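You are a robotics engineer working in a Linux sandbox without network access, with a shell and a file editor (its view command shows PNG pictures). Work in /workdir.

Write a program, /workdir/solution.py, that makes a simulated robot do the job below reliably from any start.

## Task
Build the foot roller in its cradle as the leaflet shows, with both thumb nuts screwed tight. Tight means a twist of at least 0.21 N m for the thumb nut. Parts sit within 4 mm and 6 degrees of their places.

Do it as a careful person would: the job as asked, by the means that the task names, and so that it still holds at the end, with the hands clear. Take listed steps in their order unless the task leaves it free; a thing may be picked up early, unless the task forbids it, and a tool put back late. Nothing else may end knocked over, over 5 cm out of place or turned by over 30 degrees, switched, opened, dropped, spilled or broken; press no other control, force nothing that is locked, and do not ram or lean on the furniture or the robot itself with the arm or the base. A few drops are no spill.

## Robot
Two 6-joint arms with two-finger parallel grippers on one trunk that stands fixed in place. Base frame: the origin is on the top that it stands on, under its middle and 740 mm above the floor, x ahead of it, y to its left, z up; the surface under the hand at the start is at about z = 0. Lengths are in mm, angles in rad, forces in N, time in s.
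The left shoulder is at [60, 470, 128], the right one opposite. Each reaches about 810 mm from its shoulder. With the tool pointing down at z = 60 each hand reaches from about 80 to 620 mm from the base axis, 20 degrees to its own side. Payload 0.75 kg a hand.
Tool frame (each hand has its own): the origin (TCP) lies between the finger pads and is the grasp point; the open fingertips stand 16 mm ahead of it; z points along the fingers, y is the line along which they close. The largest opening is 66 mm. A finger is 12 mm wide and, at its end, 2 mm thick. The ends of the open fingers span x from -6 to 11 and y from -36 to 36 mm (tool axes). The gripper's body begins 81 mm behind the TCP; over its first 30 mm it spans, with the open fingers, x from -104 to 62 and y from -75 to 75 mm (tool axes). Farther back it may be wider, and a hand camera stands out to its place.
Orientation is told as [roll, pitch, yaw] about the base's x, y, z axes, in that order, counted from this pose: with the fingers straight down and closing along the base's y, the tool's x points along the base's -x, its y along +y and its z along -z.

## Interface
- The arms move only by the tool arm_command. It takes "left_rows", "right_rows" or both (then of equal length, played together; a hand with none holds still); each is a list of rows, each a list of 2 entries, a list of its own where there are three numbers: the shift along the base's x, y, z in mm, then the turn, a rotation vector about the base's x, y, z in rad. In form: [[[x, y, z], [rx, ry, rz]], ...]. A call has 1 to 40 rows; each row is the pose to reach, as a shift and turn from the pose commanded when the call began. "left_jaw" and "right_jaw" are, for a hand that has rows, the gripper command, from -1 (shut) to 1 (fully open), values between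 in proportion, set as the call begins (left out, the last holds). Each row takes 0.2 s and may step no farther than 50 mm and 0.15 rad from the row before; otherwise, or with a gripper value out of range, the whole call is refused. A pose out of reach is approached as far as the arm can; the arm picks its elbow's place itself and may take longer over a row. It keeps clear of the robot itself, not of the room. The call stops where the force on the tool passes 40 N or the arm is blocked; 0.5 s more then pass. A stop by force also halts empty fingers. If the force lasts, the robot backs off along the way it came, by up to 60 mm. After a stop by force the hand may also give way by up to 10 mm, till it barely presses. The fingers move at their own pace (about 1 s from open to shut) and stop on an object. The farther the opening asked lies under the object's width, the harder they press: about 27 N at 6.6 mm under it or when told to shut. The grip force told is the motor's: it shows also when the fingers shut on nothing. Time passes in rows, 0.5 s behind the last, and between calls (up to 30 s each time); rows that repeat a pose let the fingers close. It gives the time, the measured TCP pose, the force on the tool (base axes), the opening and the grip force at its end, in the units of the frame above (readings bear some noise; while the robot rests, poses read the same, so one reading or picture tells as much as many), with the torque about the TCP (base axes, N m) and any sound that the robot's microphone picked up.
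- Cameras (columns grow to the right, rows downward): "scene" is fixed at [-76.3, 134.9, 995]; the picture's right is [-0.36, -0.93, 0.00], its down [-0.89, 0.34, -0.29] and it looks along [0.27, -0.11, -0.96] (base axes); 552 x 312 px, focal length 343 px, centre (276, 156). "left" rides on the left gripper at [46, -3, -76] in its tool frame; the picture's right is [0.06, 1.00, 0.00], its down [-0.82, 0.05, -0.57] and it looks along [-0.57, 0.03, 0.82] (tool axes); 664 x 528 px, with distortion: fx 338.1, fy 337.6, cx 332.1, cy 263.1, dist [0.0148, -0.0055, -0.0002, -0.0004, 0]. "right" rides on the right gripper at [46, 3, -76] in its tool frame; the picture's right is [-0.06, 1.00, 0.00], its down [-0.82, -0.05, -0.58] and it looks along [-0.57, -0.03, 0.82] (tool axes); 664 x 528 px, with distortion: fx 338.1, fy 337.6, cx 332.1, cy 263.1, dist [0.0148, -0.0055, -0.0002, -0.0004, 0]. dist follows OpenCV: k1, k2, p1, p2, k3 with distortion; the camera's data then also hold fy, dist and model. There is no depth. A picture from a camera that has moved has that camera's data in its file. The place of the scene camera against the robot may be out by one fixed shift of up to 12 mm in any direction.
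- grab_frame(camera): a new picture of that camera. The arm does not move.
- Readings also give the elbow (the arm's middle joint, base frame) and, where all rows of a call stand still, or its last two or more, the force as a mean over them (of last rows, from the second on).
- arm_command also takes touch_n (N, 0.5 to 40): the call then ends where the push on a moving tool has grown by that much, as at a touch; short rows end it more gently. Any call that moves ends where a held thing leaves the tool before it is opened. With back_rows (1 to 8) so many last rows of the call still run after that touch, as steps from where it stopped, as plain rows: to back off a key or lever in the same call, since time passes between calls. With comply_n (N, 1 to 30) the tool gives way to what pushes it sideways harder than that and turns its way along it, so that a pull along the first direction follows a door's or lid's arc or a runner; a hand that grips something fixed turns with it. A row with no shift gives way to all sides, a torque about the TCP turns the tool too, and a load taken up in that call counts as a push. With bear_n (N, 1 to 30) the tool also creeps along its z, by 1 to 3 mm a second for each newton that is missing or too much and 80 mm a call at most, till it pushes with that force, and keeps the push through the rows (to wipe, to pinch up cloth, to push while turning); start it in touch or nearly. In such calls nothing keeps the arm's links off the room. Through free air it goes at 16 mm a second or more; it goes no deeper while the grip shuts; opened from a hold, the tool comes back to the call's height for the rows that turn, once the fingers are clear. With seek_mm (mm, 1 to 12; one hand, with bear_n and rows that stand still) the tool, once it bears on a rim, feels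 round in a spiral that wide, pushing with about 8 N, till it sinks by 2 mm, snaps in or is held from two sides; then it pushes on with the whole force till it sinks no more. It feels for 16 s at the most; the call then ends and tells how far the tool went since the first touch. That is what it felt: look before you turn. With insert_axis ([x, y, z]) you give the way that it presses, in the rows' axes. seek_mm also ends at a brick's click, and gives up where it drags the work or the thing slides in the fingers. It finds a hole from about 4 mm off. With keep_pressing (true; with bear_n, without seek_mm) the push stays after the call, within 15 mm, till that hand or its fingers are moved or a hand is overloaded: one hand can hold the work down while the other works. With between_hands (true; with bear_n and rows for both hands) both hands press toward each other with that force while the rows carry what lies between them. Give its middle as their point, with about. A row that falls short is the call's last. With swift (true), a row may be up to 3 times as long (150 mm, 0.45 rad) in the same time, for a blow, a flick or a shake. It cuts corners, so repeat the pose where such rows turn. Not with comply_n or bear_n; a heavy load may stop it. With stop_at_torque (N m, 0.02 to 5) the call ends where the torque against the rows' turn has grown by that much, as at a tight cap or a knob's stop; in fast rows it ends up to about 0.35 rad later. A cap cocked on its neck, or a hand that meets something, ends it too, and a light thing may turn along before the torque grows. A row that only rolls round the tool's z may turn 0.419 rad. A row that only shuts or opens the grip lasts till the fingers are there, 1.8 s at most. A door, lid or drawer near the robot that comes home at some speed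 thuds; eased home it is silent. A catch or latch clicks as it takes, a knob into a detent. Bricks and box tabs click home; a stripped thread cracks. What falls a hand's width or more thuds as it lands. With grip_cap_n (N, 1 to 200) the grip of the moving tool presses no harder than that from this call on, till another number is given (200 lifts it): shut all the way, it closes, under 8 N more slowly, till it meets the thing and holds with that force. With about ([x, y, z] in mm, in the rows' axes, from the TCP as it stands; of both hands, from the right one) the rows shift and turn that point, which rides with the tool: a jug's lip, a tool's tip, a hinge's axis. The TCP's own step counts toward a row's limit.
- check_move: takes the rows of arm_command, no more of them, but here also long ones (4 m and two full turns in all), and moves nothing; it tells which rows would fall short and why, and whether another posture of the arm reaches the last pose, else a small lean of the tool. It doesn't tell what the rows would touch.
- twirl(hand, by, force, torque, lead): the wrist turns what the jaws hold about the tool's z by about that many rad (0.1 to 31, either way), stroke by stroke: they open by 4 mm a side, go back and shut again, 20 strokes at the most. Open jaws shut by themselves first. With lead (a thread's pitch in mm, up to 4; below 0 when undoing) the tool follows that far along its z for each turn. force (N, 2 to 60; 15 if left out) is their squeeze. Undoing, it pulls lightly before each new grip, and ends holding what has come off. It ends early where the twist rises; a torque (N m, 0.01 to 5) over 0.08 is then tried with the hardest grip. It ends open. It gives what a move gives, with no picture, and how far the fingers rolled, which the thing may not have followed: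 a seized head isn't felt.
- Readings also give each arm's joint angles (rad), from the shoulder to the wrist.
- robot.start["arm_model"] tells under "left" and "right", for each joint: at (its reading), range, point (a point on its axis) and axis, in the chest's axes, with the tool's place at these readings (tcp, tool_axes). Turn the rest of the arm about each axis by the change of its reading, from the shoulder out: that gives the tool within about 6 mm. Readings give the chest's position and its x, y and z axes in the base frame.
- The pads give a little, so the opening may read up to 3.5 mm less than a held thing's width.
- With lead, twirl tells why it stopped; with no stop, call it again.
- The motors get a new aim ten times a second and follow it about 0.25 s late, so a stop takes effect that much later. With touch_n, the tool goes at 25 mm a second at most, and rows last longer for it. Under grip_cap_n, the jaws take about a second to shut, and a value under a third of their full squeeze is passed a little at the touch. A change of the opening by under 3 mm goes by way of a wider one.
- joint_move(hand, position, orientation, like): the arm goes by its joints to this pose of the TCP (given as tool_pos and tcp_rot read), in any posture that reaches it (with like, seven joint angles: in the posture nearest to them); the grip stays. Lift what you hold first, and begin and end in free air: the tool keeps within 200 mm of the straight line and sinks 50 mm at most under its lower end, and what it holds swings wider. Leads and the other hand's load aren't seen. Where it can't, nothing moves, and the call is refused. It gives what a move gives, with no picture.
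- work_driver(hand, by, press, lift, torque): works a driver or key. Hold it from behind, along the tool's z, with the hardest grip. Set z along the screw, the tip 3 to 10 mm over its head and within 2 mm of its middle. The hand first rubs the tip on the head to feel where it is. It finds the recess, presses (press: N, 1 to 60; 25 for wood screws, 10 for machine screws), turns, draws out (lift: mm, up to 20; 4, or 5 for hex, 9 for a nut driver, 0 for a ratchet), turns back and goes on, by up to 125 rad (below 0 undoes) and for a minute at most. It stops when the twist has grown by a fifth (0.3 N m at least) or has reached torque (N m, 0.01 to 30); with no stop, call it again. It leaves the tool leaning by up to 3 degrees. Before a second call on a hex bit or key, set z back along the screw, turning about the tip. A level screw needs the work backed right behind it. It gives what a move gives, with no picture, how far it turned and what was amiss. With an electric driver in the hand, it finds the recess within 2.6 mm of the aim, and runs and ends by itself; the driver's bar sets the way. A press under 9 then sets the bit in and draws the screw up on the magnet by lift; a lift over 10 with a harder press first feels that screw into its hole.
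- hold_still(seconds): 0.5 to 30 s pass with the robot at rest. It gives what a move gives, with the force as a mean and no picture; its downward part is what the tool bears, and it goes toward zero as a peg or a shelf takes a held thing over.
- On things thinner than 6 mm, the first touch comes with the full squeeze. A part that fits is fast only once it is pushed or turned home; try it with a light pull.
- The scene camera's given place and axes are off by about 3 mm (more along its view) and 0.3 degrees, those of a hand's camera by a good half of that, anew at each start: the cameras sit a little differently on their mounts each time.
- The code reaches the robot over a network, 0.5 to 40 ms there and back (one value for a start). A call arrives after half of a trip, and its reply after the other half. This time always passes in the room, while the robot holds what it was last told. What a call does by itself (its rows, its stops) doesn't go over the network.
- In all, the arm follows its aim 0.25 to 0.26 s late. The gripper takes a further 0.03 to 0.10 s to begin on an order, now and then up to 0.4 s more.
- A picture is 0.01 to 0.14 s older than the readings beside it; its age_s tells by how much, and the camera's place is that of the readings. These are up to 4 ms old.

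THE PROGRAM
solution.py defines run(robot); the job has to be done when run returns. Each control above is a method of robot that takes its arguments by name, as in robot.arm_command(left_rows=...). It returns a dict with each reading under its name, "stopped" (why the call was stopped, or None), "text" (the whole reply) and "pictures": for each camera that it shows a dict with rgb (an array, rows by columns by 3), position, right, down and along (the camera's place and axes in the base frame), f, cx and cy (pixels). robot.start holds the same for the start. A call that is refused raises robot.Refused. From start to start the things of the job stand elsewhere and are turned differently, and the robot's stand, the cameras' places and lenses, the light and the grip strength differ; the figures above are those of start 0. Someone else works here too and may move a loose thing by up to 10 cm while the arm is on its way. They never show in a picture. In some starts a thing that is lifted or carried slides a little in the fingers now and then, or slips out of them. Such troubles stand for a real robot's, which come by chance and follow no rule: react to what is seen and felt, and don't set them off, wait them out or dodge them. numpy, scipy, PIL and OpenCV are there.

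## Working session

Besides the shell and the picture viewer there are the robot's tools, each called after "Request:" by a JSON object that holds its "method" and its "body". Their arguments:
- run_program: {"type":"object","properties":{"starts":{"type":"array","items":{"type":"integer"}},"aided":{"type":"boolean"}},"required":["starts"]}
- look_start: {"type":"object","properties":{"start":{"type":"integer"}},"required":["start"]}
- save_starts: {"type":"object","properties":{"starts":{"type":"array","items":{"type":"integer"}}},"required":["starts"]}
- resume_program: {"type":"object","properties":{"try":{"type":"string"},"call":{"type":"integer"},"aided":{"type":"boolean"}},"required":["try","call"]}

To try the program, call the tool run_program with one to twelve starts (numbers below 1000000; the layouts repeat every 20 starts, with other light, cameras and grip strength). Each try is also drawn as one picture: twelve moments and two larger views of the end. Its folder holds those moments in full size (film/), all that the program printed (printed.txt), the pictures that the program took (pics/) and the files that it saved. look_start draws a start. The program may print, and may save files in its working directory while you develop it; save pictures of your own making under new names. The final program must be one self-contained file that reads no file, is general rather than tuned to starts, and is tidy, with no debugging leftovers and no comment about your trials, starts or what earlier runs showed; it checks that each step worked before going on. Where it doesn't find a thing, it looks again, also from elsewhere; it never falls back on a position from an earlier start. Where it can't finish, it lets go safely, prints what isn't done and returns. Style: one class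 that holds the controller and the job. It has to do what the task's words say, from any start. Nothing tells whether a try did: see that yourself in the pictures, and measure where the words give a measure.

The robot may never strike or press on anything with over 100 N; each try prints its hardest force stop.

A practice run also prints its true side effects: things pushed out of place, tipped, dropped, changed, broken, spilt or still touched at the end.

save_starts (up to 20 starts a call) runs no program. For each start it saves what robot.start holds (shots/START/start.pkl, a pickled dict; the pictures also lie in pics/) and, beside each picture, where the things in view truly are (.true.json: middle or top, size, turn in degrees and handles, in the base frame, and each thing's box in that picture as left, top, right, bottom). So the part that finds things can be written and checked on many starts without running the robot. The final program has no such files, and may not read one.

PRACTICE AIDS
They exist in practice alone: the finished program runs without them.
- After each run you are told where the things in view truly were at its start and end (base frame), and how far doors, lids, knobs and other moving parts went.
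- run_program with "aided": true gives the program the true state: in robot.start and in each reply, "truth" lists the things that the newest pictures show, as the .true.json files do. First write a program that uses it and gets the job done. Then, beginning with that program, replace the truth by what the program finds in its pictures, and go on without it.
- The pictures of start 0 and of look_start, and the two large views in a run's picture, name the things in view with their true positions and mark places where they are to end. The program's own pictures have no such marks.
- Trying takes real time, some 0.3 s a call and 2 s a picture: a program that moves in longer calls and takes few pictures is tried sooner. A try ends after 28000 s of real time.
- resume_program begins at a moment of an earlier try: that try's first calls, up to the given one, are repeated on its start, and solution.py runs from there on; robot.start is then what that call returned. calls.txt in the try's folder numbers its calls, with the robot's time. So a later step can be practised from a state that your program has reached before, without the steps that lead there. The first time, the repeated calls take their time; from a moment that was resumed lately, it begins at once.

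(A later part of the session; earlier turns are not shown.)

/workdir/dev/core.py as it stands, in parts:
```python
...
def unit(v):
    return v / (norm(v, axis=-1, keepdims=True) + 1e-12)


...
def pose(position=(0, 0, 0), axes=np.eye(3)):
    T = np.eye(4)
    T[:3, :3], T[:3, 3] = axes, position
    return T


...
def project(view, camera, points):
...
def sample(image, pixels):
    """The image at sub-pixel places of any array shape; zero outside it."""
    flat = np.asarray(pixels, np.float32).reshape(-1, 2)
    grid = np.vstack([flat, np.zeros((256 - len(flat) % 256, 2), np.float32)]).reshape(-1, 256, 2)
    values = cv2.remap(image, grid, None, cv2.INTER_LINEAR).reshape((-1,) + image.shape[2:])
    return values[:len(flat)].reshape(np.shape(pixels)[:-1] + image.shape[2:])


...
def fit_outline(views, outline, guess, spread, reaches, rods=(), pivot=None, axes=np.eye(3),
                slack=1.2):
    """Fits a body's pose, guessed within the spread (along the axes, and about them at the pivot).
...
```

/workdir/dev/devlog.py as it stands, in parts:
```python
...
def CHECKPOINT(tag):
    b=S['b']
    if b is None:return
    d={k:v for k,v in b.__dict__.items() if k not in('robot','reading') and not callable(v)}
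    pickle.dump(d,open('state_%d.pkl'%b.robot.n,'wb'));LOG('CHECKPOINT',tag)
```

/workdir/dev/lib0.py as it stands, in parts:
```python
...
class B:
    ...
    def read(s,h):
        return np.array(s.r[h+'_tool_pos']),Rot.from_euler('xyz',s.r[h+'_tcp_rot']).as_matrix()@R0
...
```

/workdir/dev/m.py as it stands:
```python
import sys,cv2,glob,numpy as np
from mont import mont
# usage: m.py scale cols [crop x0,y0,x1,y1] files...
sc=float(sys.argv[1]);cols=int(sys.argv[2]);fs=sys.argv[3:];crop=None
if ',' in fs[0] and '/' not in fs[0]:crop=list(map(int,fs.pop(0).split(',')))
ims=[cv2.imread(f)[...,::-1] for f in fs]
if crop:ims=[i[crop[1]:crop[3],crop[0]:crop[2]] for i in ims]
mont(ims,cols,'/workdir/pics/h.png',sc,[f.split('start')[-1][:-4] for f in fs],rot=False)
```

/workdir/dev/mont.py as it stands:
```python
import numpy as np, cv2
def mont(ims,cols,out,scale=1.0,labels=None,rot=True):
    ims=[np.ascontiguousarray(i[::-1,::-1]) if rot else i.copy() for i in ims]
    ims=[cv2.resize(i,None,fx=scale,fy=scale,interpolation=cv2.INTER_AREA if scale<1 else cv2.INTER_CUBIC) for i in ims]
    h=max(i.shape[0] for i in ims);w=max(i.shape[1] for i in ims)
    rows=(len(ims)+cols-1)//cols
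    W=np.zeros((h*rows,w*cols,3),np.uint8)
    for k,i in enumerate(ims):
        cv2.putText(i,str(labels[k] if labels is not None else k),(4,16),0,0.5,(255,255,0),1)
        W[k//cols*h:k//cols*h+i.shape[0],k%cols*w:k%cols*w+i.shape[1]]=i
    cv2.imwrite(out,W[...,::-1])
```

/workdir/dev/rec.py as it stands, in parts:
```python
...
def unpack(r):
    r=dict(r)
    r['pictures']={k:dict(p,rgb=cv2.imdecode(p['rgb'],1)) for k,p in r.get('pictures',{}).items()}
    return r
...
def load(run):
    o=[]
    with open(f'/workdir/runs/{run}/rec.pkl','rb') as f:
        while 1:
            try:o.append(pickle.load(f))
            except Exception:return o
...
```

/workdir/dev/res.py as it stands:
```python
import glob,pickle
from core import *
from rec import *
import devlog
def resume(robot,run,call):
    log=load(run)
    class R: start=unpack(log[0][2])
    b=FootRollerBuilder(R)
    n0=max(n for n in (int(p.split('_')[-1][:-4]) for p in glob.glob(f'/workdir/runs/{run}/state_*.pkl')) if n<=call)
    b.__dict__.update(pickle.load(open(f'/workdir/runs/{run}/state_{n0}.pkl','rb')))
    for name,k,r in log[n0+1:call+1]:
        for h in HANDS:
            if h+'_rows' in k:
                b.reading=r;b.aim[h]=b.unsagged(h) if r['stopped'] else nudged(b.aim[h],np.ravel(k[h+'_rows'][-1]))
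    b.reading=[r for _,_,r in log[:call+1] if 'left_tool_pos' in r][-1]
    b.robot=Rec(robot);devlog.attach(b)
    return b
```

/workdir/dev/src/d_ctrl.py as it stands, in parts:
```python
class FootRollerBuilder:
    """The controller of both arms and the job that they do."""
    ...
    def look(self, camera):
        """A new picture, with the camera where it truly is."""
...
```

Request:
{"method": "run_program", "body": {"starts": [40,41,42,43,44,45,46,47,48,49,50,51], "aided": true}}

```text
start 40: the program ran to its end; ended at 838 s after 557 calls; force stops 0; side effects: none; picture: runs/017_start40/film.png
truly, at the start (base frame, mm): upper cheek middle [390.0, -213.0, 7.0], turned 97.0 degrees; axle middle [410.0, 232.0, 69.0], turned -88.0 degrees; axle middle [411.0, 187.0, 69.0], turned -88.0 degrees; ribbed roller middle [135.0, 80.0, 25.0], turned -159.0 degrees; ribbed roller middle [287.0, 241.0, 25.0], turned 100.0 degrees; ribbed roller middle [205.0, 318.0, 25.0], turned -134.0 degrees; ribbed roller middle [391.0, 67.0, 25.0], turned 2.0 degrees; fluted bead middle [300.0, -217.0, 16.0], turned -37.0 degrees; fluted bead middle [412.0, -70.0, 16.0], turned 108.0 degrees; fluted bead middle [181.0, -60.0, 16.0], turned -124.0 degrees; thumb nut middle [104.0, -233.0, 11.0], turned 43.0 degrees; thumb nut middle [231.0, -322.0, 11.0], turned 63.0 degrees; roller frame middle [280.0, 30.0, 81.0], turned -90.0 degrees; axle holder middle [410.0, 232.0, 18.0], turned -88.0 degrees; roller leaflet middle [568.0, 62.0, 133.0], turned -90.0 degrees
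truly, at the end (base frame, mm): upper cheek middle [280.0, 31.0, 133.0], turned 90.0 degrees; axle middle [280.0, 77.0, 76.0], turned -146.0 degrees; axle middle [280.0, 31.0, 76.0], turned -102.0 degrees; ribbed roller middle [279.0, -15.0, 51.0], turned -150.0 degrees; ribbed roller middle [281.0, 77.0, 51.0], turned 53.0 degrees; ribbed roller middle [280.0, -15.0, 100.0], turned 178.0 degrees; ribbed roller middle [281.0, 77.0, 100.0], turned -45.0 degrees; fluted bead middle [279.0, 31.0, 75.0], turned 11.0 degrees; fluted bead middle [280.0, 32.0, 108.0], turned 152.0 degrees; fluted bead middle [279.0, 31.0, 42.0], turned -90.0 degrees; thumb nut middle [280.0, -53.0, 150.0], turned 32.0 degrees; thumb nut middle [280.0, 113.0, 150.0], turned 61.0 degrees; axle holder middle [403.0, 236.0, 18.0], turned -89.0 degrees; roller frame middle [280.0, 30.0, 81.0], turned -90.0 degrees
The foot roller is built and both thumb nuts are tight.

start 41: the program ran to its end; ended at 957 s after 685 calls; force stops 0; side effects: none; picture: runs/017_start41/film.png
truly, at the start (base frame, mm): upper cheek middle [125.0, -188.0, 7.0], turned -47.0 degrees; axle middle [386.0, 313.0, 69.0], turned -97.0 degrees; axle middle [380.0, 268.0, 69.0], turned -97.0 degrees; axle middle [374.0, 224.0, 69.0], turned -97.0 degrees; ribbed roller middle [147.0, 68.0, 25.0], turned -152.0 degrees; ribbed roller middle [163.0, 336.0, 25.0], turned 127.0 degrees; ribbed roller middle [228.0, 212.0, 25.0], turned 42.0 degrees; ribbed roller middle [352.0, 386.0, 25.0], turned 67.0 degrees; fluted bead middle [337.0, -362.0, 16.0], turned -61.0 degrees; fluted bead middle [530.0, -227.0, 16.0], turned 86.0 degrees; fluted bead middle [267.0, -382.0, 16.0], turned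 121.0 degrees; thumb nut middle [411.0, -82.0, 11.0], turned -140.0 degrees; thumb nut middle [395.0, -150.0, 11.0], turned -105.0 degrees; roller frame middle [280.0, 30.0, 81.0], turned -90.0 degrees; axle holder middle [380.0, 268.0, 18.0], turned -97.0 degrees; roller leaflet middle [556.0, 28.0, 133.0], turned -90.0 degrees
truly, at the end (base frame, mm): upper cheek middle [280.0, 31.0, 133.0], turned -90.0 degrees; axle middle [280.0, 76.0, 76.0], turned -153.0 degrees; axle middle [280.0, 31.0, 76.0], turned -101.0 degrees; ribbed roller middle [280.0, -16.0, 51.0], turned -134.0 degrees; ribbed roller middle [280.0, 76.0, 51.0], turned 99.0 degrees; ribbed roller middle [280.0, 76.0, 100.0], turned -21.0 degrees; fluted bead middle [280.0, 30.0, 42.0], turned 12.0 degrees; fluted bead middle [281.0, 30.0, 108.0], turned -90.0 degrees; fluted bead middle [281.0, 30.0, 75.0], turned 137.0 degrees; thumb nut middle [280.0, 113.0, 150.0], turned -149.0 degrees; thumb nut middle [280.0, -53.0, 150.0], turned -97.0 degrees; axle holder middle [373.0, 271.0, 18.0], turned -98.0 degrees; roller frame middle [280.0, 30.0, 81.0], turned -90.0 degrees
The foot roller is built and both thumb nuts are tight.

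start 42: the program ran to its end; ended at 816 s after 551 calls; force stops 0; side effects: none; picture: runs/017_start42/film.png
truly, at the start (base frame, mm): upper cheek middle [445.0, -356.0, 7.0], turned 74.0 degrees; axle middle [449.0, 269.0, 69.0], turned -88.0 degrees; axle middle [451.0, 224.0, 69.0], turned -88.0 degrees; axle middle [453.0, 179.0, 69.0], turned -88.0 degrees; ribbed roller middle [458.0, 372.0, 25.0], turned 63.0 degrees; ribbed roller middle [184.0, 202.0, 25.0], turned 115.0 degrees; ribbed roller middle [603.0, 248.0, 25.0], turned -69.0 degrees; ribbed roller middle [320.0, 218.0, 25.0], turned 156.0 degrees; fluted bead middle [154.0, -208.0, 16.0], turned -160.0 degrees; fluted bead middle [204.0, -44.0, 16.0], turned -160.0 degrees; fluted bead middle [459.0, -111.0, 16.0], turned -150.0 degrees; thumb nut middle [310.0, -334.0, 11.0], turned -123.0 degrees; thumb nut middle [436.0, -8.0, 11.0], turned 126.0 degrees; roller frame middle [330.0, -20.0, 81.0], turned -90.0 degrees; axle holder middle [451.0, 224.0, 18.0], turned -88.0 degrees; roller leaflet middle [615.0, -61.0, 133.0], turned -92.0 degrees
truly, at the end (base frame, mm): upper cheek middle [330.0, -19.0, 133.0], turned 90.0 degrees; axle middle [330.0, -19.0, 76.0], turned -113.0 degrees; axle middle [330.0, 26.0, 76.0], turned -133.0 degrees; ribbed roller middle [330.0, 26.0, 100.0], turned -17.0 degrees; ribbed roller middle [329.0, -66.0, 100.0], turned 101.0 degrees; ribbed roller middle [329.0, -66.0, 51.0], turned -123.0 degrees; ribbed roller middle [330.0, 26.0, 51.0], turned 106.0 degrees; fluted bead middle [331.0, -19.0, 75.0], turned -138.0 degrees; fluted bead middle [331.0, -19.0, 108.0], turned -138.0 degrees; fluted bead middle [330.0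, -20.0, 42.0], turned -106.0 degrees; thumb nut middle [330.0, -103.0, 150.0], turned -85.0 degrees; thumb nut middle [330.0, 63.0, 150.0], turned 62.0 degrees; axle holder middle [446.0, 226.0, 18.0], turned -87.0 degrees; roller frame middle [330.0, -20.0, 81.0], turned -90.0 degrees
The foot roller is built and both thumb nuts are tight.

start 43: the program ran to its end; ended at 789 s after 503 calls; force stops 0; side effects: none; picture: runs/017_start43/film.png
truly, at the start (base frame, mm): upper cheek middle [314.0, -298.0, 7.0], turned -87.0 degrees; axle middle [257.0, 224.0, 69.0], turned -108.0 degrees; axle middle [243.0, 181.0, 69.0], turned -108.0 degrees; axle middle [229.0, 138.0, 69.0], turned -108.0 degrees; ribbed roller middle [266.0, 23.0, 25.0], turned 90.0 degrees; ribbed roller middle [98.0, 106.0, 25.0], turned -99.0 degrees; ribbed roller middle [26.0, 249.0, 25.0], turned 84.0 degrees; ribbed roller middle [147.0, 234.0, 25.0], turned 55.0 degrees; fluted bead middle [287.0, -94.0, 16.0], turned 160.0 degrees; fluted bead middle [227.0, -372.0, 16.0], turned 150.0 degrees; fluted bead middle [234.0, -269.0, 16.0], turned 98.0 degrees; thumb nut middle [167.0, -303.0, 11.0], turned -23.0 degrees; thumb nut middle [226.0, -491.0, 11.0], turned -75.0 degrees; axle holder middle [243.0, 181.0, 18.0], turned -108.0 degrees; large dark block middle [197.0, 754.0, 10.0], turned -100.0 degrees; roller leaflet middle [463.0, -69.0, 133.0], turned -89.0 degrees
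truly, at the end (base frame, mm): upper cheek middle [181.0, -70.0, 133.0], turned -90.0 degrees; axle middle [180.0, -116.0, 76.0], turned -124.0 degrees; axle middle [180.0, -70.0, 76.0], turned -106.0 degrees; axle middle [180.0, -25.0, 76.0], turned -134.0 degrees; ribbed roller middle [181.0, -116.0, 51.0], turned 136.0 degrees; ribbed roller middle [181.0, -25.0, 51.0], turned -98.0 degrees; ribbed roller middle [181.0, -117.0, 100.0], turned 96.0 degrees; ribbed roller middle [181.0, -25.0, 100.0], turned 35.0 degrees; fluted bead middle [181.0, -70.0, 75.0], turned -165.0 degrees; fluted bead middle [181.0, -70.0, 42.0], turned -153.0 degrees; fluted bead middle [181.0, -70.0, 108.0], turned 144.0 degrees; thumb nut middle [180.0, 13.0, 150.0], turned 2.0 degrees; thumb nut middle [180.0, -153.0, 150.0], turned -1.0 degrees; axle holder middle [238.0, 188.0, 18.0], turned -107.0 degrees; roller leaflet middle [463.0, -69.0, 133.0], turned -89.0 degrees; roller frame middle [180.0, -70.0, 81.0], turned -90.0 degrees
The foot roller is built and both thumb nuts are tight.

start 44: the program ran to its end; ended at 823 s after 565 calls; force stops 0; side effects: none; picture: runs/017_start44/film.png
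truly, at the start (base frame, mm): upper cheek middle [381.0, -119.0, 7.0], turned -78.0 degrees; axle middle [386.0, 376.0, 69.0], turned -122.0 degrees; axle middle [362.0, 338.0, 69.0], turned -122.0 degrees; axle middle [338.0, 300.0, 69.0], turned -122.0 degrees; ribbed roller middle [235.0, 419.0, 25.0], turned -30.0 degrees; ribbed roller middle [90.0, 265.0, 25.0], turned 173.0 degrees; ribbed roller middle [191.0, 186.0, 25.0], turned -171.0 degrees; ribbed roller middle [513.0, 395.0, 25.0], turned -74.0 degrees; fluted bead middle [201.0, 6.0, 16.0], turned -19.0 degrees; fluted bead middle [288.0, -208.0, 16.0], turned -118.0 degrees; fluted bead middle [254.0, -139.0, 16.0], turned 162.0 degrees; thumb nut middle [121.0, 130.0, 11.0], turned 9.0 degrees; thumb nut middle [286.0, -360.0, 11.0], turned -106.0 degrees; roller frame middle [280.0, 30.0, 81.0], turned -90.0 degrees; roller leaflet middle [541.0, -50.0, 133.0], turned -90.0 degrees; axle holder middle [362.0, 338.0, 18.0], turned -122.0 degrees
truly, at the end (base frame, mm): upper cheek middle [280.0, 31.0, 133.0], turned -90.0 degrees; axle middle [280.0, 31.0, 76.0], turned 103.0 degrees; axle middle [280.0, 76.0, 76.0], turned -178.0 degrees; ribbed roller middle [281.0, 77.0, 100.0], turned -96.0 degrees; ribbed roller middle [280.0, -16.0, 100.0], turned 162.0 degrees; ribbed roller middle [279.0, -16.0, 51.0], turned 165.0 degrees; ribbed roller middle [281.0, 76.0, 51.0], turned -152.0 degrees; fluted bead middle [281.0, 30.0, 42.0], turned 52.0 degrees; fluted bead middle [281.0, 30.0, 75.0], turned -68.0 degrees; fluted bead middle [281.0, 30.0, 108.0], turned 143.0 degrees; thumb nut middle [280.0, 113.0, 150.0], turned -22.0 degrees; thumb nut middle [280.0, -53.0, 150.0], turned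 -60.0 degrees; axle holder middle [354.0, 342.0, 18.0], turned -122.0 degrees; roller frame middle [280.0, 30.0, 81.0], turned -90.0 degrees
The foot roller is built and both thumb nuts are tight.

start 45: the program ran to its end; ended at 1769 s after 1047 calls; force stops 0; side effects: none; picture: runs/017_start45/film.png
truly, at the start (base frame, mm): upper cheek middle [416.0, -297.0, 7.0], turned -167.0 degrees; axle middle [410.0, 311.0, 69.0], turned -96.0 degrees; axle middle [405.0, 266.0, 69.0], turned -96.0 degrees; axle middle [401.0, 221.0, 69.0], turned -96.0 degrees; ribbed roller middle [370.0, 109.0, 25.0], turned -180.0 degrees; ribbed roller middle [157.0, 220.0, 25.0], turned 115.0 degrees; ribbed roller middle [328.0, 219.0, 25.0], turned -72.0 degrees; ribbed roller middle [290.0, 398.0, 25.0], turned -150.0 degrees; fluted bead middle [359.0, -137.0, 16.0], turned -62.0 degrees; fluted bead middle [407.0, 22.0, 16.0], turned -23.0 degrees; fluted bead middle [21.0, -179.0, 16.0], turned -34.0 degrees; thumb nut middle [172.0, -278.0, 11.0], turned -46.0 degrees; thumb nut middle [221.0, -216.0, 11.0], turned 0.0 degrees; roller frame middle [280.0, 30.0, 81.0], turned -90.0 degrees; axle holder middle [405.0, 266.0, 18.0], turned -96.0 degrees; roller leaflet middle [565.0, 59.0, 133.0], turned -87.0 degrees
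truly, at the end (base frame, mm): upper cheek middle [416.0, -297.0, 7.0], turned -167.0 degrees; axle middle [280.0, 75.0, 76.0], turned 167.0 degrees; axle middle [281.0, 31.0, 76.0], turned -102.0 degrees; ribbed roller middle [280.0, 74.0, 100.0], turned 124.0 degrees; ribbed roller middle [280.0, -16.0, 51.0], turned 94.0 degrees; ribbed roller middle [280.0, -18.0, 100.0], turned -151.0 degrees; ribbed roller middle [280.0, 75.0, 51.0], turned 141.0 degrees; fluted bead middle [351.0, -144.0, 16.0], turned -56.0 degrees; fluted bead middle [280.0, 31.0, 42.0], turned -49.0 degrees; fluted bead middle [281.0, 31.0, 75.0], turned -32.0 degrees; thumb nut middle [172.0, -278.0, 11.0], turned -46.0 degrees; thumb nut middle [221.0, -216.0, 11.0], turned 0.0 degrees; axle holder middle [400.0, 269.0, 18.0], turned -97.0 degrees; roller frame middle [280.0, 30.0, 81.0], turned -90.0 degrees
Not done (the bead does not go down to its place). Still to be fitted: bead, bead, bead, cheek, nut, nut.

start 46: the program ran to its end; ended at 869 s after 588 calls; force stops 0; side effects: none; picture: runs/017_start46/film.png
truly, at the start (base frame, mm): upper cheek middle [437.0, -430.0, 7.0], turned 31.0 degrees; axle middle [404.0, 297.0, 69.0], turned -80.0 degrees; axle middle [412.0, 253.0, 69.0], turned -80.0 degrees; axle middle [421.0, 208.0, 69.0], turned -80.0 degrees; ribbed roller middle [174.0, 101.0, 25.0], turned 146.0 degrees; ribbed roller middle [409.0, 128.0, 25.0], turned -162.0 degrees; ribbed roller middle [526.0, 343.0, 25.0], turned -106.0 degrees; ribbed roller middle [249.0, 281.0, 25.0], turned 26.0 degrees; fluted bead middle [443.0, -6.0, 16.0], turned -25.0 degrees; fluted bead middle [207.0, -401.0, 16.0], turned 133.0 degrees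; fluted bead middle [433.0, -224.0, 16.0], turned 35.0 degrees; thumb nut middle [58.0, -110.0, 11.0], turned -136.0 degrees; thumb nut middle [314.0, -283.0, 11.0], turned -10.0 degrees; large dark block middle [347.0, 805.0, 10.0], turned -100.0 degrees; roller frame middle [330.0, -20.0, 81.0], turned -90.0 degrees; roller leaflet middle [603.0, -117.0, 133.0], turned -96.0 degrees
truly, at the end (base frame, mm): upper cheek middle [330.0, -19.0, 133.0], turned 90.0 degrees; axle middle [330.0, -19.0, 76.0], turned -123.0 degrees; axle middle [331.0, 27.0, 76.0], turned -128.0 degrees; ribbed roller middle [330.0, -65.0, 51.0], turned 157.0 degrees; ribbed roller middle [331.0, 27.0, 100.0], turned 150.0 degrees; ribbed roller middle [331.0, 27.0, 51.0], turned -19.0 degrees; fluted bead middle [330.0, -19.0, 42.0], turned 90.0 degrees; thumb nut middle [330.0, -103.0, 150.0], turned -145.0 degrees; thumb nut middle [330.0, 63.0, 150.0], turned -80.0 degrees; axle holder middle [405.0, 255.0, 18.0], turned -79.0 degrees; roller leaflet middle [603.0, -117.0, 133.0], turned -96.0 degrees; roller frame middle [330.0, -20.0, 81.0], turned -90.0 degrees
The foot roller is built and both thumb nuts are tight.

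start 47: the program ran to its end; ended at 819 s after 560 calls; force stops 0; side effects: none; picture: runs/017_start47/film.png
truly, at the start (base frame, mm): upper cheek middle [393.0, -199.0, 7.0], turned -109.0 degrees; axle middle [371.0, 323.0, 69.0], turned -113.0 degrees; axle middle [353.0, 281.0, 69.0], turned -113.0 degrees; axle middle [336.0, 240.0, 69.0], turned -113.0 degrees; ribbed roller middle [175.0, 109.0, 25.0], turned -89.0 degrees; ribbed roller middle [463.0, 320.0, 25.0], turned 133.0 degrees; ribbed roller middle [230.0, 299.0, 25.0], turned 120.0 degrees; ribbed roller middle [398.0, 70.0, 25.0], turned -129.0 degrees; fluted bead middle [292.0, -166.0, 16.0], turned -89.0 degrees; fluted bead middle [187.0, -235.0, 16.0], turned 63.0 degrees; fluted bead middle [262.0, -369.0, 16.0], turned 79.0 degrees; thumb nut middle [187.0, -134.0, 11.0], turned 51.0 degrees; roller frame middle [280.0, 30.0, 81.0], turned -90.0 degrees; axle holder middle [353.0, 281.0, 18.0], turned -113.0 degrees; roller leaflet middle [566.0, 16.0, 133.0], turned -88.0 degrees
truly, at the end (base frame, mm): upper cheek middle [281.0, 30.0, 133.0], turned -90.0 degrees; axle middle [280.0, 76.0, 76.0], turned 170.0 degrees; axle middle [280.0, 30.0, 76.0], turned -100.0 degrees; ribbed roller middle [281.0, -16.0, 100.0], turned -74.0 degrees; ribbed roller middle [281.0, 75.0, 100.0], turned 56.0 degrees; ribbed roller middle [281.0, -16.0, 51.0], turned 76.0 degrees; ribbed roller middle [280.0, 75.0, 51.0], turned -169.0 degrees; fluted bead middle [281.0, 29.0, 42.0], turned -45.0 degrees; fluted bead middle [281.0, 29.0, 75.0], turned 121.0 degrees; thumb nut middle [280.0, 113.0, 150.0], turned 90.0 degrees; thumb nut middle [280.0, -53.0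, 150.0], turned 29.0 degrees; axle holder middle [344.0, 286.0, 18.0], turned -115.0 degrees; roller frame middle [280.0, 30.0, 81.0], turned -90.0 degrees
The foot roller is built and both thumb nuts are tight.

start 48: the program ran to its end; ended at 855 s after 570 calls; force stops 0; side effects: none; picture: runs/017_start48/film.png
truly, at the start (base frame, mm): upper cheek middle [382.0, -230.0, 7.0], turned 90.0 degrees; axle middle [387.0, 352.0, 69.0], turned -94.0 degrees; axle middle [384.0, 307.0, 69.0], turned -94.0 degrees; axle middle [381.0, 262.0, 69.0], turned -94.0 degrees; ribbed roller middle [375.0, 116.0, 25.0], turned 174.0 degrees; ribbed roller middle [256.0, 220.0, 25.0], turned -54.0 degrees; ribbed roller middle [263.0, 396.0, 25.0], turned 166.0 degrees; ribbed roller middle [102.0, 91.0, 25.0], turned -87.0 degrees; fluted bead middle [389.0, -26.0, 16.0], turned -9.0 degrees; fluted bead middle [217.0, -192.0, 16.0], turned 65.0 degrees; fluted bead middle [272.0, -324.0, 16.0], turned -108.0 degrees; roller frame middle [280.0, 30.0, 81.0], turned -90.0 degrees; roller leaflet middle [567.0, 52.0, 133.0], turned -87.0 degrees; axle holder middle [384.0, 307.0, 18.0], turned -94.0 degrees
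truly, at the end (base frame, mm): upper cheek middle [280.0, 30.0, 133.0], turned 90.0 degrees; axle middle [281.0, 76.0, 76.0], turned -169.0 degrees; axle middle [280.0, 30.0, 76.0], turned -101.0 degrees; ribbed roller middle [280.0, 76.0, 100.0], turned 118.0 degrees; ribbed roller middle [280.0, 77.0, 51.0], turned -107.0 degrees; fluted bead middle [281.0, 30.0, 42.0], turned -67.0 degrees; fluted bead middle [281.0, 30.0, 75.0], turned 99.0 degrees; fluted bead middle [281.0, 31.0, 108.0], turned -75.0 degrees; thumb nut middle [280.0, 113.0, 150.0], turned 147.0 degrees; axle holder middle [378.0, 310.0, 18.0], turned -94.0 degrees; roller frame middle [280.0, 30.0, 81.0], turned -90.0 degrees
The foot roller is built and both thumb nuts are tight.

start 49: the program ran to its end; ended at 842 s after 564 calls; force stops 0; side effects: none; picture: runs/017_start49/film.png
truly, at the start (base frame, mm): upper cheek middle [393.0, -276.0, 7.0], turned -89.0 degrees; axle middle [378.0, 306.0, 69.0], turned -100.0 degrees; axle middle [370.0, 262.0, 69.0], turned -100.0 degrees; axle middle [362.0, 218.0, 69.0], turned -100.0 degrees; ribbed roller middle [142.0, 109.0, 25.0], turned 179.0 degrees; ribbed roller middle [257.0, 213.0, 25.0], turned -30.0 degrees; ribbed roller middle [391.0, 121.0, 25.0], turned 141.0 degrees; ribbed roller middle [195.0, 309.0, 25.0], turned -121.0 degrees; fluted bead middle [136.0, 25.0, 16.0], turned 81.0 degrees; fluted bead middle [213.0, -246.0, 16.0], turned -83.0 degrees; fluted bead middle [389.0, -61.0, 16.0], turned -113.0 degrees; thumb nut middle [200.0, -188.0, 11.0], turned -68.0 degrees; roller frame middle [280.0, 30.0, 81.0], turned -90.0 degrees; axle holder middle [370.0, 262.0, 18.0], turned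 -100.0 degrees; roller leaflet middle [569.0, 30.0, 133.0], turned -90.0 degrees
truly, at the end (base frame, mm): upper cheek middle [281.0, 31.0, 133.0], turned -90.0 degrees; axle middle [280.0, 77.0, 76.0], turned -171.0 degrees; axle middle [280.0, 31.0, 76.0], turned -104.0 degrees; ribbed roller middle [280.0, 77.0, 51.0], turned 164.0 degrees; ribbed roller middle [281.0, 77.0, 100.0], turned -76.0 degrees; ribbed roller middle [279.0, -15.0, 51.0], turned 97.0 degrees; fluted bead middle [279.0, 31.0, 42.0], turned 73.0 degrees; fluted bead middle [280.0, 31.0, 75.0], turned -50.0 degrees; fluted bead middle [280.0, 31.0, 108.0], turned -93.0 degrees; thumb nut middle [280.0, -53.0, 150.0], turned -69.0 degrees; thumb nut middle [280.0, 113.0, 150.0], turned -115.0 degrees; axle holder middle [361.0, 267.0, 18.0], turned -101.0 degrees; roller frame middle [280.0, 30.0, 81.0], turned -90.0 degrees
The foot roller is built and both thumb nuts are tight.

start 50: the program ran to its end; ended at 847 s after 571 calls; force stops 0; side effects: none; picture: runs/017_start50/film.png
truly, at the start (base frame, mm): upper cheek middle [473.0, -303.0, 7.0], turned 1.0 degrees; axle middle [358.0, 263.0, 69.0], turned -63.0 degrees; axle middle [378.0, 223.0, 69.0], turned -63.0 degrees; axle middle [399.0, 183.0, 69.0], turned -63.0 degrees; ribbed roller middle [313.0, 378.0, 25.0], turned -147.0 degrees; ribbed roller middle [208.0, 129.0, 25.0], turned -24.0 degrees; ribbed roller middle [483.0, 407.0, 25.0], turned -142.0 degrees; ribbed roller middle [409.0, 52.0, 25.0], turned 15.0 degrees; fluted bead middle [344.0, -219.0, 16.0], turned 105.0 degrees; fluted bead middle [253.0, -393.0, 16.0], turned 95.0 degrees; fluted bead middle [470.0,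 -2.0, 16.0], turned -179.0 degrees; thumb nut middle [232.0, -240.0, 11.0], turned 157.0 degrees; thumb nut middle [158.0, -28.0, 11.0], turned 143.0 degrees; roller frame middle [330.0, -20.0, 81.0], turned -90.0 degrees; axle holder middle [378.0, 223.0, 18.0], turned -63.0 degrees; roller leaflet middle [621.0, -15.0, 133.0], turned -90.0 degrees
truly, at the end (base frame, mm): upper cheek middle [331.0, -20.0, 133.0], turned 90.0 degrees; axle middle [330.0, -20.0, 76.0], turned -124.0 degrees; axle middle [330.0, 26.0, 76.0], turned -112.0 degrees; ribbed roller middle [330.0, 26.0, 51.0], turned 143.0 degrees; ribbed roller middle [331.0, -65.0, 51.0], turned -14.0 degrees; ribbed roller middle [330.0, 26.0, 100.0], turned -104.0 degrees; fluted bead middle [331.0, -20.0, 42.0], turned 166.0 degrees; thumb nut middle [330.0, 63.0, 150.0], turned 145.0 degrees; thumb nut middle [330.0, -103.0, 150.0], turned 134.0 degrees; axle holder middle [373.0, 228.0, 18.0], turned -62.0 degrees; roller frame middle [330.0, -20.0, 81.0], turned -90.0 degrees
The foot roller is built and both thumb nuts are tight.

start 51: the program ran to its end; ended at 858 s after 567 calls; force stops 0; side effects: none; picture: runs/017_start51/film.png
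truly, at the start (base frame, mm): upper cheek middle [390.0, -285.0, 7.0], turned -65.0 degrees; axle middle [415.0, 323.0, 69.0], turned -97.0 degrees; axle middle [410.0, 279.0, 69.0], turned -97.0 degrees; axle middle [405.0, 234.0, 69.0], turned -97.0 degrees; ribbed roller middle [207.0, 447.0, 25.0], turned 59.0 degrees; ribbed roller middle [353.0, -59.0, 25.0], turned 2.0 degrees; ribbed roller middle [423.0, 104.0, 25.0], turned 114.0 degrees; ribbed roller middle [356.0, 147.0, 25.0], turned -110.0 degrees; fluted bead middle [403.0, 42.0, 16.0], turned 5.0 degrees; fluted bead middle [76.0, -202.0, 16.0], turned -33.0 degrees; fluted bead middle [245.0, -304.0, 16.0], turned -65.0 degrees; thumb nut middle [206.0, 139.0, 11.0], turned 170.0 degrees; thumb nut middle [269.0, -198.0, 11.0], turned 53.0 degrees; roller frame middle [280.0, 30.0, 81.0], turned -90.0 degrees; roller leaflet middle [572.0, 42.0, 133.0], turned -89.0 degrees; axle holder middle [410.0, 279.0, 18.0], turned -97.0 degrees
truly, at the end (base frame, mm): upper cheek middle [280.0, 31.0, 133.0], turned -90.0 degrees; axle middle [280.0, 77.0, 76.0], turned -170.0 degrees; axle middle [280.0, 31.0, 76.0], turned -101.0 degrees; ribbed roller middle [279.0, -14.0, 51.0], turned -19.0 degrees; ribbed roller middle [280.0, -14.0, 100.0], turned 124.0 degrees; ribbed roller middle [280.0, 77.0, 51.0], turned 76.0 degrees; ribbed roller middle [280.0, 77.0, 100.0], turned 168.0 degrees; fluted bead middle [280.0, 32.0, 42.0], turned -37.0 degrees; fluted bead middle [279.0, 31.0, 75.0], turned -14.0 degrees; thumb nut middle [280.0, 113.0, 150.0], turned -122.0 degrees; thumb nut middle [280.0, -53.0, 150.0], turned 78.0 degrees; axle holder middle [402.0, 284.0, 18.0], turned -98.0 degrees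; roller frame middle [280.0, 30.0, 81.0], turned -90.0 degrees
The foot roller is built and both thumb nuts are tight.
```

```bash
cd /workdir; grep -E "SETBACK|STOPPED|tight way|BOXED|REFUSED" runs/017_*/log.txt | cut -c10-170 | head -40; echo; grep -h "seated? bead" runs/017_start45/log.txt | head -12; echo; for s in runs/017_*; do echo -n "${s: -2} "; grep "seated? bead" $s/log.txt | sed 's/.*\] \[//; s/ //g; s/\]//' | head -8| tr '\n' ' '; echo; done; grep tighten runs/017_*/log.txt | sed 's/runs.017_start//; s/.log.txt//' | cut -c1-175
```

```text
start40/log.txt:[415 612] STOPPED ['stopped in row 29 (right hand): the torque grew by the amount asked; the commanded pose is now the measured one'] [285.21 -48
start40/log.txt:[528 811] STOPPED ['stopped in row 4 (left hand): the torque grew by the amount asked; the commanded pose is now the measured one'] [284.49 118.9
start41/log.txt:[272 379] SETBACK RuntimeError('the bead sits askew in the fingers')
start41/log.txt:[536 726] STOPPED ['stopped in row 29 (right hand): the torque grew by the amount asked; the commanded pose is now the measured one'] [274.95 -51
start41/log.txt:[657 932] STOPPED ['stopped in row 4 (left hand): the torque grew by the amount asked; the commanded pose is now the measured one'] [275.78 116.3
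start42/log.txt:[404 590] STOPPED ['stopped in row 28 (right hand): the torque grew by the amount asked; the commanded pose is now the measured one'] [ 325.4  -1
start42/log.txt:[526 792] STOPPED ['stopped in row 5 (left hand): the torque grew by the amount asked; the commanded pose is now the measured one'] [328.11  65.8
start43/log.txt:[388 599] STOPPED ['stopped in row 29 (right hand): the torque grew by the amount asked; the commanded pose is now the measured one'] [ 176.1  -1
start43/log.txt:[478 762] STOPPED ['stopped in row 29 (right hand): the torque grew by the amount asked; the commanded pose is now the measured one'] [176.75  13
start44/log.txt:[445 628] STOPPED ['stopped in row 29 (right hand): the torque grew by the amount asked; the commanded pose is now the measured one'] [277.16 -51
start44/log.txt:[536 797] STOPPED ['stopped in row 4 (left hand): the torque grew by the amount asked; the commanded pose is now the measured one'] [277.08 116.5
start45/log.txt:[251 354] SETBACK RuntimeError('the bead is not seen at its place')
start45/log.txt:[354 552] SETBACK RuntimeError('the bead is not seen at its place')
start45/log.txt:[473 753] SETBACK RuntimeError('the bead does not go down to its place')
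start45/log.txt:[585 960] SETBACK RuntimeError('the bead does not go down to its place')
start45/log.txt:[707 1164] SETBACK RuntimeError('the bead does not go down to its place')
start45/log.txt:[812 1366] SETBACK RuntimeError('the bead does not go down to its place')
start45/log.txt:[912 1551] SETBACK RuntimeError('the bead does not go down to its place')
start45/log.txt:[1033 1752] SETBACK RuntimeError('the bead does not go down to its place')
start46/log.txt:[374 495] SETBACK RuntimeError('the nut is not where it was')
start46/log.txt:[445 643] STOPPED ['stopped in row 27 (right hand): the torque grew by the amount asked; the commanded pose is now the measured one'] [ 333.59 -1
start46/log.txt:[559 842] STOPPED ['stopped in row 4 (left hand): the torque grew by the amount asked; the commanded pose is now the measured one'] [334.05  66.9
start47/log.txt:[408 593] STOPPED ['stopped in row 29 (right hand): the torque grew by the amount asked; the commanded pose is now the measured one'] [281.92 -52
start47/log.txt:[532 793] STOPPED ['stopped in row 5 (left hand): the torque grew by the amount asked; the commanded pose is now the measured one'] [282.73 114.9
start48/log.txt:[123 196] SETBACK RuntimeError('the roller is not where it was')
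start48/log.txt:[432 637] STOPPED ['stopped in row 29 (right hand): the torque grew by the amount asked; the commanded pose is now the measured one'] [281.49 -52
start48/log.txt:[542 828] STOPPED ['stopped in row 5 (left hand): the torque grew by the amount asked; the commanded pose is now the measured one'] [282.57 115.3
start49/log.txt:[416 614] STOPPED ['stopped in row 29 (right hand): the torque grew by the amount asked; the commanded pose is now the measured one'] [280.72 -51
start49/log.txt:[534 814] STOPPED ['stopped in row 4 (left hand): the torque grew by the amount asked; the commanded pose is now the measured one'] [282.35 116.4
start50/log.txt:[400 601] STOPPED ['stopped in row 29 (right hand): the torque grew by the amount asked; the commanded pose is now the measured one'] [ 333.24 -1
start50/log.txt:[541 818] STOPPED ['stopped in row 5 (left hand): the torque grew by the amount asked; the commanded pose is now the measured one'] [335.34  64.7
start51/log.txt:[227 332] SETBACK RuntimeError('the bead is not where it was')
start51/log.txt:[426 640] STOPPED ['stopped in row 29 (right hand): the torque grew by the amount asked; the commanded pose is now the measured one'] [278.39 -53
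start51/log.txt:[537 831] STOPPED ['stopped in row 4 (left hand): the torque grew by the amount asked; the commanded pose is now the measured one'] [282.39 114.1

[245 346] seated? bead [ 0.  0. 26.] [1 0 0 0 0 0 0 0 0 0 0 0 0 0 0]
[247 347] seated? bead [ 0.  0. 26.] [0 0 0 0 0 0 0 0 0 0 0 0 0 0 0]
[249 350] seated? bead [ 0.  0. 26.] [1 1 1 1 0 0 0 0 1 1 0 0 0 0 0]
[251 354] seated? bead [ 0.  0. 26.] [0 0 0 0 0 0 1 1 1 1 0 0 0 0 0]
[348 545] seated? bead [ 0.  0. 26.] [1 1 1 1 1 1 1 1 1 1 1 1 1 1 1]
[350 546] seated? bead [ 0.  0. 26.] [1 1 1 1 1 1 1 1 1 1 1 1 1 1 1]
[352 549] seated? bead [ 0.  0. 26.] [1 1 1 1 1 1 1 1 1 1 1 1 1 1 1]
[354 552] seated? bead [ 0.  0. 26.] [1 1 1 1 1 1 1 1 1 1 1 1 1 1 1]

40 000000000000000 000000000000000 111100001100000 111111100000000 111111111100000 111110011100000 
41 100000000000000 111111111100000 111110000000000 111111111100000 111100000000000 000000000000000 111111111100000 
42 111000000000000 111111111100000 111111000100000 111111111100000 
43 110000000000000 111111110000000 111000000000000 111111111000000 111111111100000 
44 100000000000000 000000111100000 111110001100000 111111111100000 111100000100000 111111111100000 
45 100000000000000 000000000000000 111100001100000 000000111100000 111111111111111 111111111111111 111111111111111 111111111111111 
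46 000000000100000 111111111000000 111111111000000 111111111000000 
47 110000000000000 111111111100000 100000000100000 111111110000000 111110001100000 
48 110000000000000 000000000000000 111111111100000 111100001100000 111111111100000 111111111100000 
49 110000000000000 000000001000000 111111111100000 111111111100000 111110000100000 111111111100000 
50 100000000000000 111111111000000 100000000100000 111111111100000 111100001100000 111111111000000 
51 110000001100000 000000000000000 111111111100000 111111111100000 111111001100000 
40:[434 629] tighten 0.10 [0.08 0.16 0.11 0.21 0.22 0.24 0.24 0.24 0.27 0.3  0.33 0.33] 29.20 ([279.0, -53.0, 151.0], 32.0, 0, [140.0, 161.0])
40:[551 830] tighten 0.08 [0.12 0.1  0.1  0.15 0.14 0.17 0.18 0.15 0.18 0.24 0.29 0.26 0.27 0.28 0.32 0.3  0.36] 28.90 ([280.0, 113.0, 151.0], 61.0, 0, [140.0, 161.0])
41:[552 741] tighten 0.08 [0.15 0.18 0.21 0.15 0.21 0.19 0.25 0.29 0.27 0.34 0.3  0.3 ] 32.60 ([279.0, -53.0, 151.0], -97.0, 0, [140.0, 161.0])
41:[679 949] tighten 0.08 [0.1  0.12 0.1  0.14 0.11 0.12 0.15 0.19 0.23 0.23 0.25 0.3  0.3  0.3  0.32 0.34] 33.00 ([282.0, 113.0, 151.0], -149.0, 1, [140.0, 162.0])
42:[424 607] tighten 0.08 [0.02 0.12 0.14 0.16 0.16 0.22 0.25 0.24 0.24 0.29 0.24 0.27 0.33 0.34] 21.70 ([329.0, -103.0, 151.0], -88.0, 0, [140.0, 161.0])
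42:[545 808] tighten 0.11 [0.14 0.15 0.19 0.19 0.21 0.24 0.22 0.23 0.24 0.24 0.28 0.33 0.32] 22.20 ([332.0, 63.0, 151.0], 62.0, 1, [140.0, 162.0])
43:[408 616] tighten 0.09 [0.06 0.14 0.17 0.19 0.21 0.25 0.24 0.23 0.26 0.29 0.31 0.33 0.35] 32.30 ([179.0, -153.0, 151.0], -1.0, 0, [140.0, 161.0])
43:[497 779] tighten 0.09 [0.11 0.14 0.13 0.14 0.2  0.21 0.22 0.26 0.27 0.31 0.29 0.33 0.36] 32.90 ([179.0, 13.0, 151.0], 2.0, 0, [140.0, 161.0])
44:[465 646] tighten 0.09 [0.18 0.18 0.25 0.18 0.25 0.29 0.28 0.26 0.36 0.38] 32.60 ([281.0, -53.0, 151.0], -60.0, 0, [140.0, 161.0])
44:[559 815] tighten 0.08 [0.1  0.09 0.12 0.15 0.14 0.18 0.2  0.19 0.21 0.27 0.26 0.29 0.28 0.31 0.31 0.36] 32.80 ([282.0, 113.0, 151.0], -21.0, 1, [140.0, 162.0])
46:[466 661] tighten 0.11 [0.11 0.12 0.13 0.17 0.18 0.21 0.2  0.24 0.25 0.26 0.27 0.26 0.32 0.29 0.34] 33.40 ([329.0, -103.0, 151.0], -145.0, 0, [140.0, 161.0])
46:[582 860] tighten 0.11 [0.11 0.1  0.13 0.13 0.18 0.18 0.17 0.21 0.24 0.26 0.29 0.27 0.32 0.35] 32.80 ([332.0, 63.0, 151.0], -80.0, 1, [140.0, 162.0])
47:[430 612] tighten 0.08 [0.1  0.1  0.12 0.14 0.19 0.17 0.15 0.24 0.23 0.24 0.28 0.29 0.29 0.31 0.34] 25.90 ([280.0, -53.0, 150.0], 29.0, 0, [140.0, 161.0])
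47:[554 810] tighten 0.09 [0.08 0.1  0.13 0.13 0.12 0.17 0.17 0.15 0.18 0.23 0.19 0.23 0.26 0.28 0.31 0.32 0.32] 26.10 ([280.0, 113.0, 151.0], 90.0, 0, [140.0, 161.0])
48:[453 655] tighten 0.08 [0.05 0.12 0.17 0.2  0.17 0.19 0.23 0.24 0.23 0.21 0.25 0.3  0.29 0.34 0.29 0.35] 32.90 ([280.0, -53.0, 150.0], -66.0, 0, [140.0, 161.0])
48:[564 846] tighten 0.10 [0.05 0.07 0.1  0.11 0.09 0.16 0.15 0.16 0.17 0.23 0.22 0.18 0.29 0.26 0.29 0.34 0.36] 33.00 ([282.0, 113.0, 151.0], 147.0, 1, [140.0, 162.0])
49:[447 640] tighten 0.09 [0.07 0.13 0.09 0.11 0.15 0.13 0.13 0.17 0.15 0.19 0.25 0.27 0.3  0.28 0.31 0.32 0.34] 25.50 ([280.0, -53.0, 151.0], -69.0, 0, [140.0, 161.0])
49:[558 833] tighten 0.11 [0.08 0.11 0.12 0.13 0.13 0.18 0.18 0.24 0.2  0.19 0.24 0.24 0.28 0.29 0.3  0.31 0.34] 26.40 ([281.0, 113.0, 151.0], -115.0, 0, [140.0, 161.0])
50:[420 619] tighten 0.09 [0.1  0.15 0.14 0.17 0.18 0.16 0.2  0.21 0.16 0.27 0.27 0.3  0.34 0.32] 32.70 ([330.0, -103.0, 150.0], 134.0, 0, [140.0, 161.0])
50:[565 837] tighten 0.09 [0.07 0.1  0.06 0.08 0.14 0.11 0.12 0.15 0.17 0.17 0.23 0.2  0.25 0.28 0.3  0.28 0.31 0.34 0.39] 32.50 ([331.0, 63.0, 151.0], 146.0, 0, [140.0, 161.0
51:[445 657] tighten 0.08 [0.12 0.12 0.16 0.18 0.15 0.19 0.15 0.21 0.22 0.28 0.3  0.3  0.31 0.34] 32.20 ([279.0, -53.0, 151.0], 78.0, 0, [140.0, 161.0])
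51:[561 850] tighten 0.09 [0.09 0.07 0.12 0.11 0.16 0.14 0.14 0.15 0.17 0.14 0.25 0.21 0.27 0.26 0.26 0.3  0.34 0.34] 33.10 ([282.0, 113.0, 151.0], -122.0, 1, [140.0, 162.0])
```

```bash
cd /workdir && python dev/m.py 0.55 4 330,250,1000,950 runs/017_start45/v024[579]_check.jpg runs/017_start45/v0251_check.jpg
```

```text
(no output)
```

View /workdir/pics/h.png

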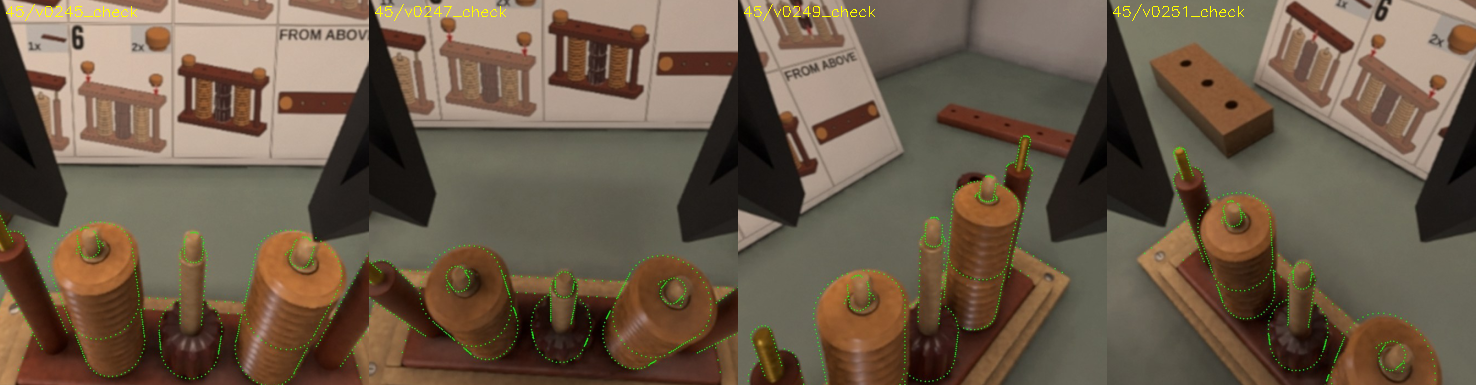

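```bash
cd /workdir/dev && cat > t40.py <<'EOF'
from t30lib import *
import glob,sys
out=[]
for run in sorted(glob.glob('/workdir/runs/017_*')+glob.glob('/workdir/runs/013_*')):
    run=run.split('/')[-1];L=load(run)
    txt=open(f'/workdir/runs/{run}/log.txt').read()
    n0=int(re.findall(r'\[(\d+) \d+\] CHECKPOINT stock',txt)[0])
    class R0: start=unpack(L[0][2])
    b=FootRollerBuilder(R0);b.__dict__.update(pickle.load(open(f'/workdir/runs/{run}/state_{n0}.pkl','rb')))
    class R:
        def grab_frame(s,camera):return s.r
    b.robot=R()
    for n,kind,place in re.findall(r'\[(\d+) \d+\] seated\? (\w+) \[([^\]]*)\]',txt):
        n=int(n);place=np.array(place.split(),float)
        i=[j for j,(k,p) in enumerate(STEPS) if k==kind and norm(place-p)<1]
        if not i or not 6<=i[0]<=9 or (run=='017_start45' and n>300):continue
        b.built=[SimpleNamespace(kind=k,place=np.array(p,float),pose=b.frame@pose(p)) for k,p in STEPS[:i[0]+1]]
        b.reading=L[n-1][2];b.robot.r=unpack(L[n][2]);v=b.look(L[n][1]['camera'])
        f=fit_outline([v],b.assembly_outline,b.frame,(1.5,1.5,.5,.003,.003,.005),(6,4,3)).pose
        facing=5*unit((v.camera[:3,3]-f[:3,3])*(1,1,0));hs=np.arange(28,138.)
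        out.append((run,n,i[0]-6,sample(v.colour,project(v,v.camera,f[:3,3]+facing+hs[:,None]*UP)),sample(v.free,project(v,v.camera,f[:3,3]+facing+hs[:,None]*UP))))
pickle.dump(out,open('/workdir/dev/beadcol.pkl','wb'))
EOF
python t40.py && python - <<'EOF'
import pickle,numpy as np,cv2
o=pickle.load(open('/workdir/dev/beadcol.pkl','rb'));o.sort(key=lambda e:e[2])
C=np.array([e[3] for e in o]);print(C.shape,np.min([e[4] for e in o]))
g=np.exp(C[...,2])*100;r=g*np.exp(C[...,0]-.1);bb=g/np.exp(C[...,1]+.1)
im=np.clip(np.dstack([bb,g,r]),0,255).astype(np.uint8).transpose(1,0,2)[::-1]
im=cv2.resize(im,None,fx=6,fy=4,interpolation=0)
hs=np.arange(28,138.)
sc=np.full((440,800,3),255,np.uint8)
for e in o:
    top=26+e[2]*32.8
    for c,h in zip(e[3],hs):
        col=(0,0,255) if 32<h<top-5 else (255,0,0) if top+6<h<135 else None
        if col:
            cv2.circle(sc,(int(c[0]*350+50),int(60-c[2]*170)),1,col);cv2.circle(sc,(int(c[1]*350+520),int(60-c[2]*170)),1,col)
cv2.imwrite('/workdir/pics/h.png',np.hstack([im,sc]))
EOF
```

```text
(135, 110, 3) 1.0
```

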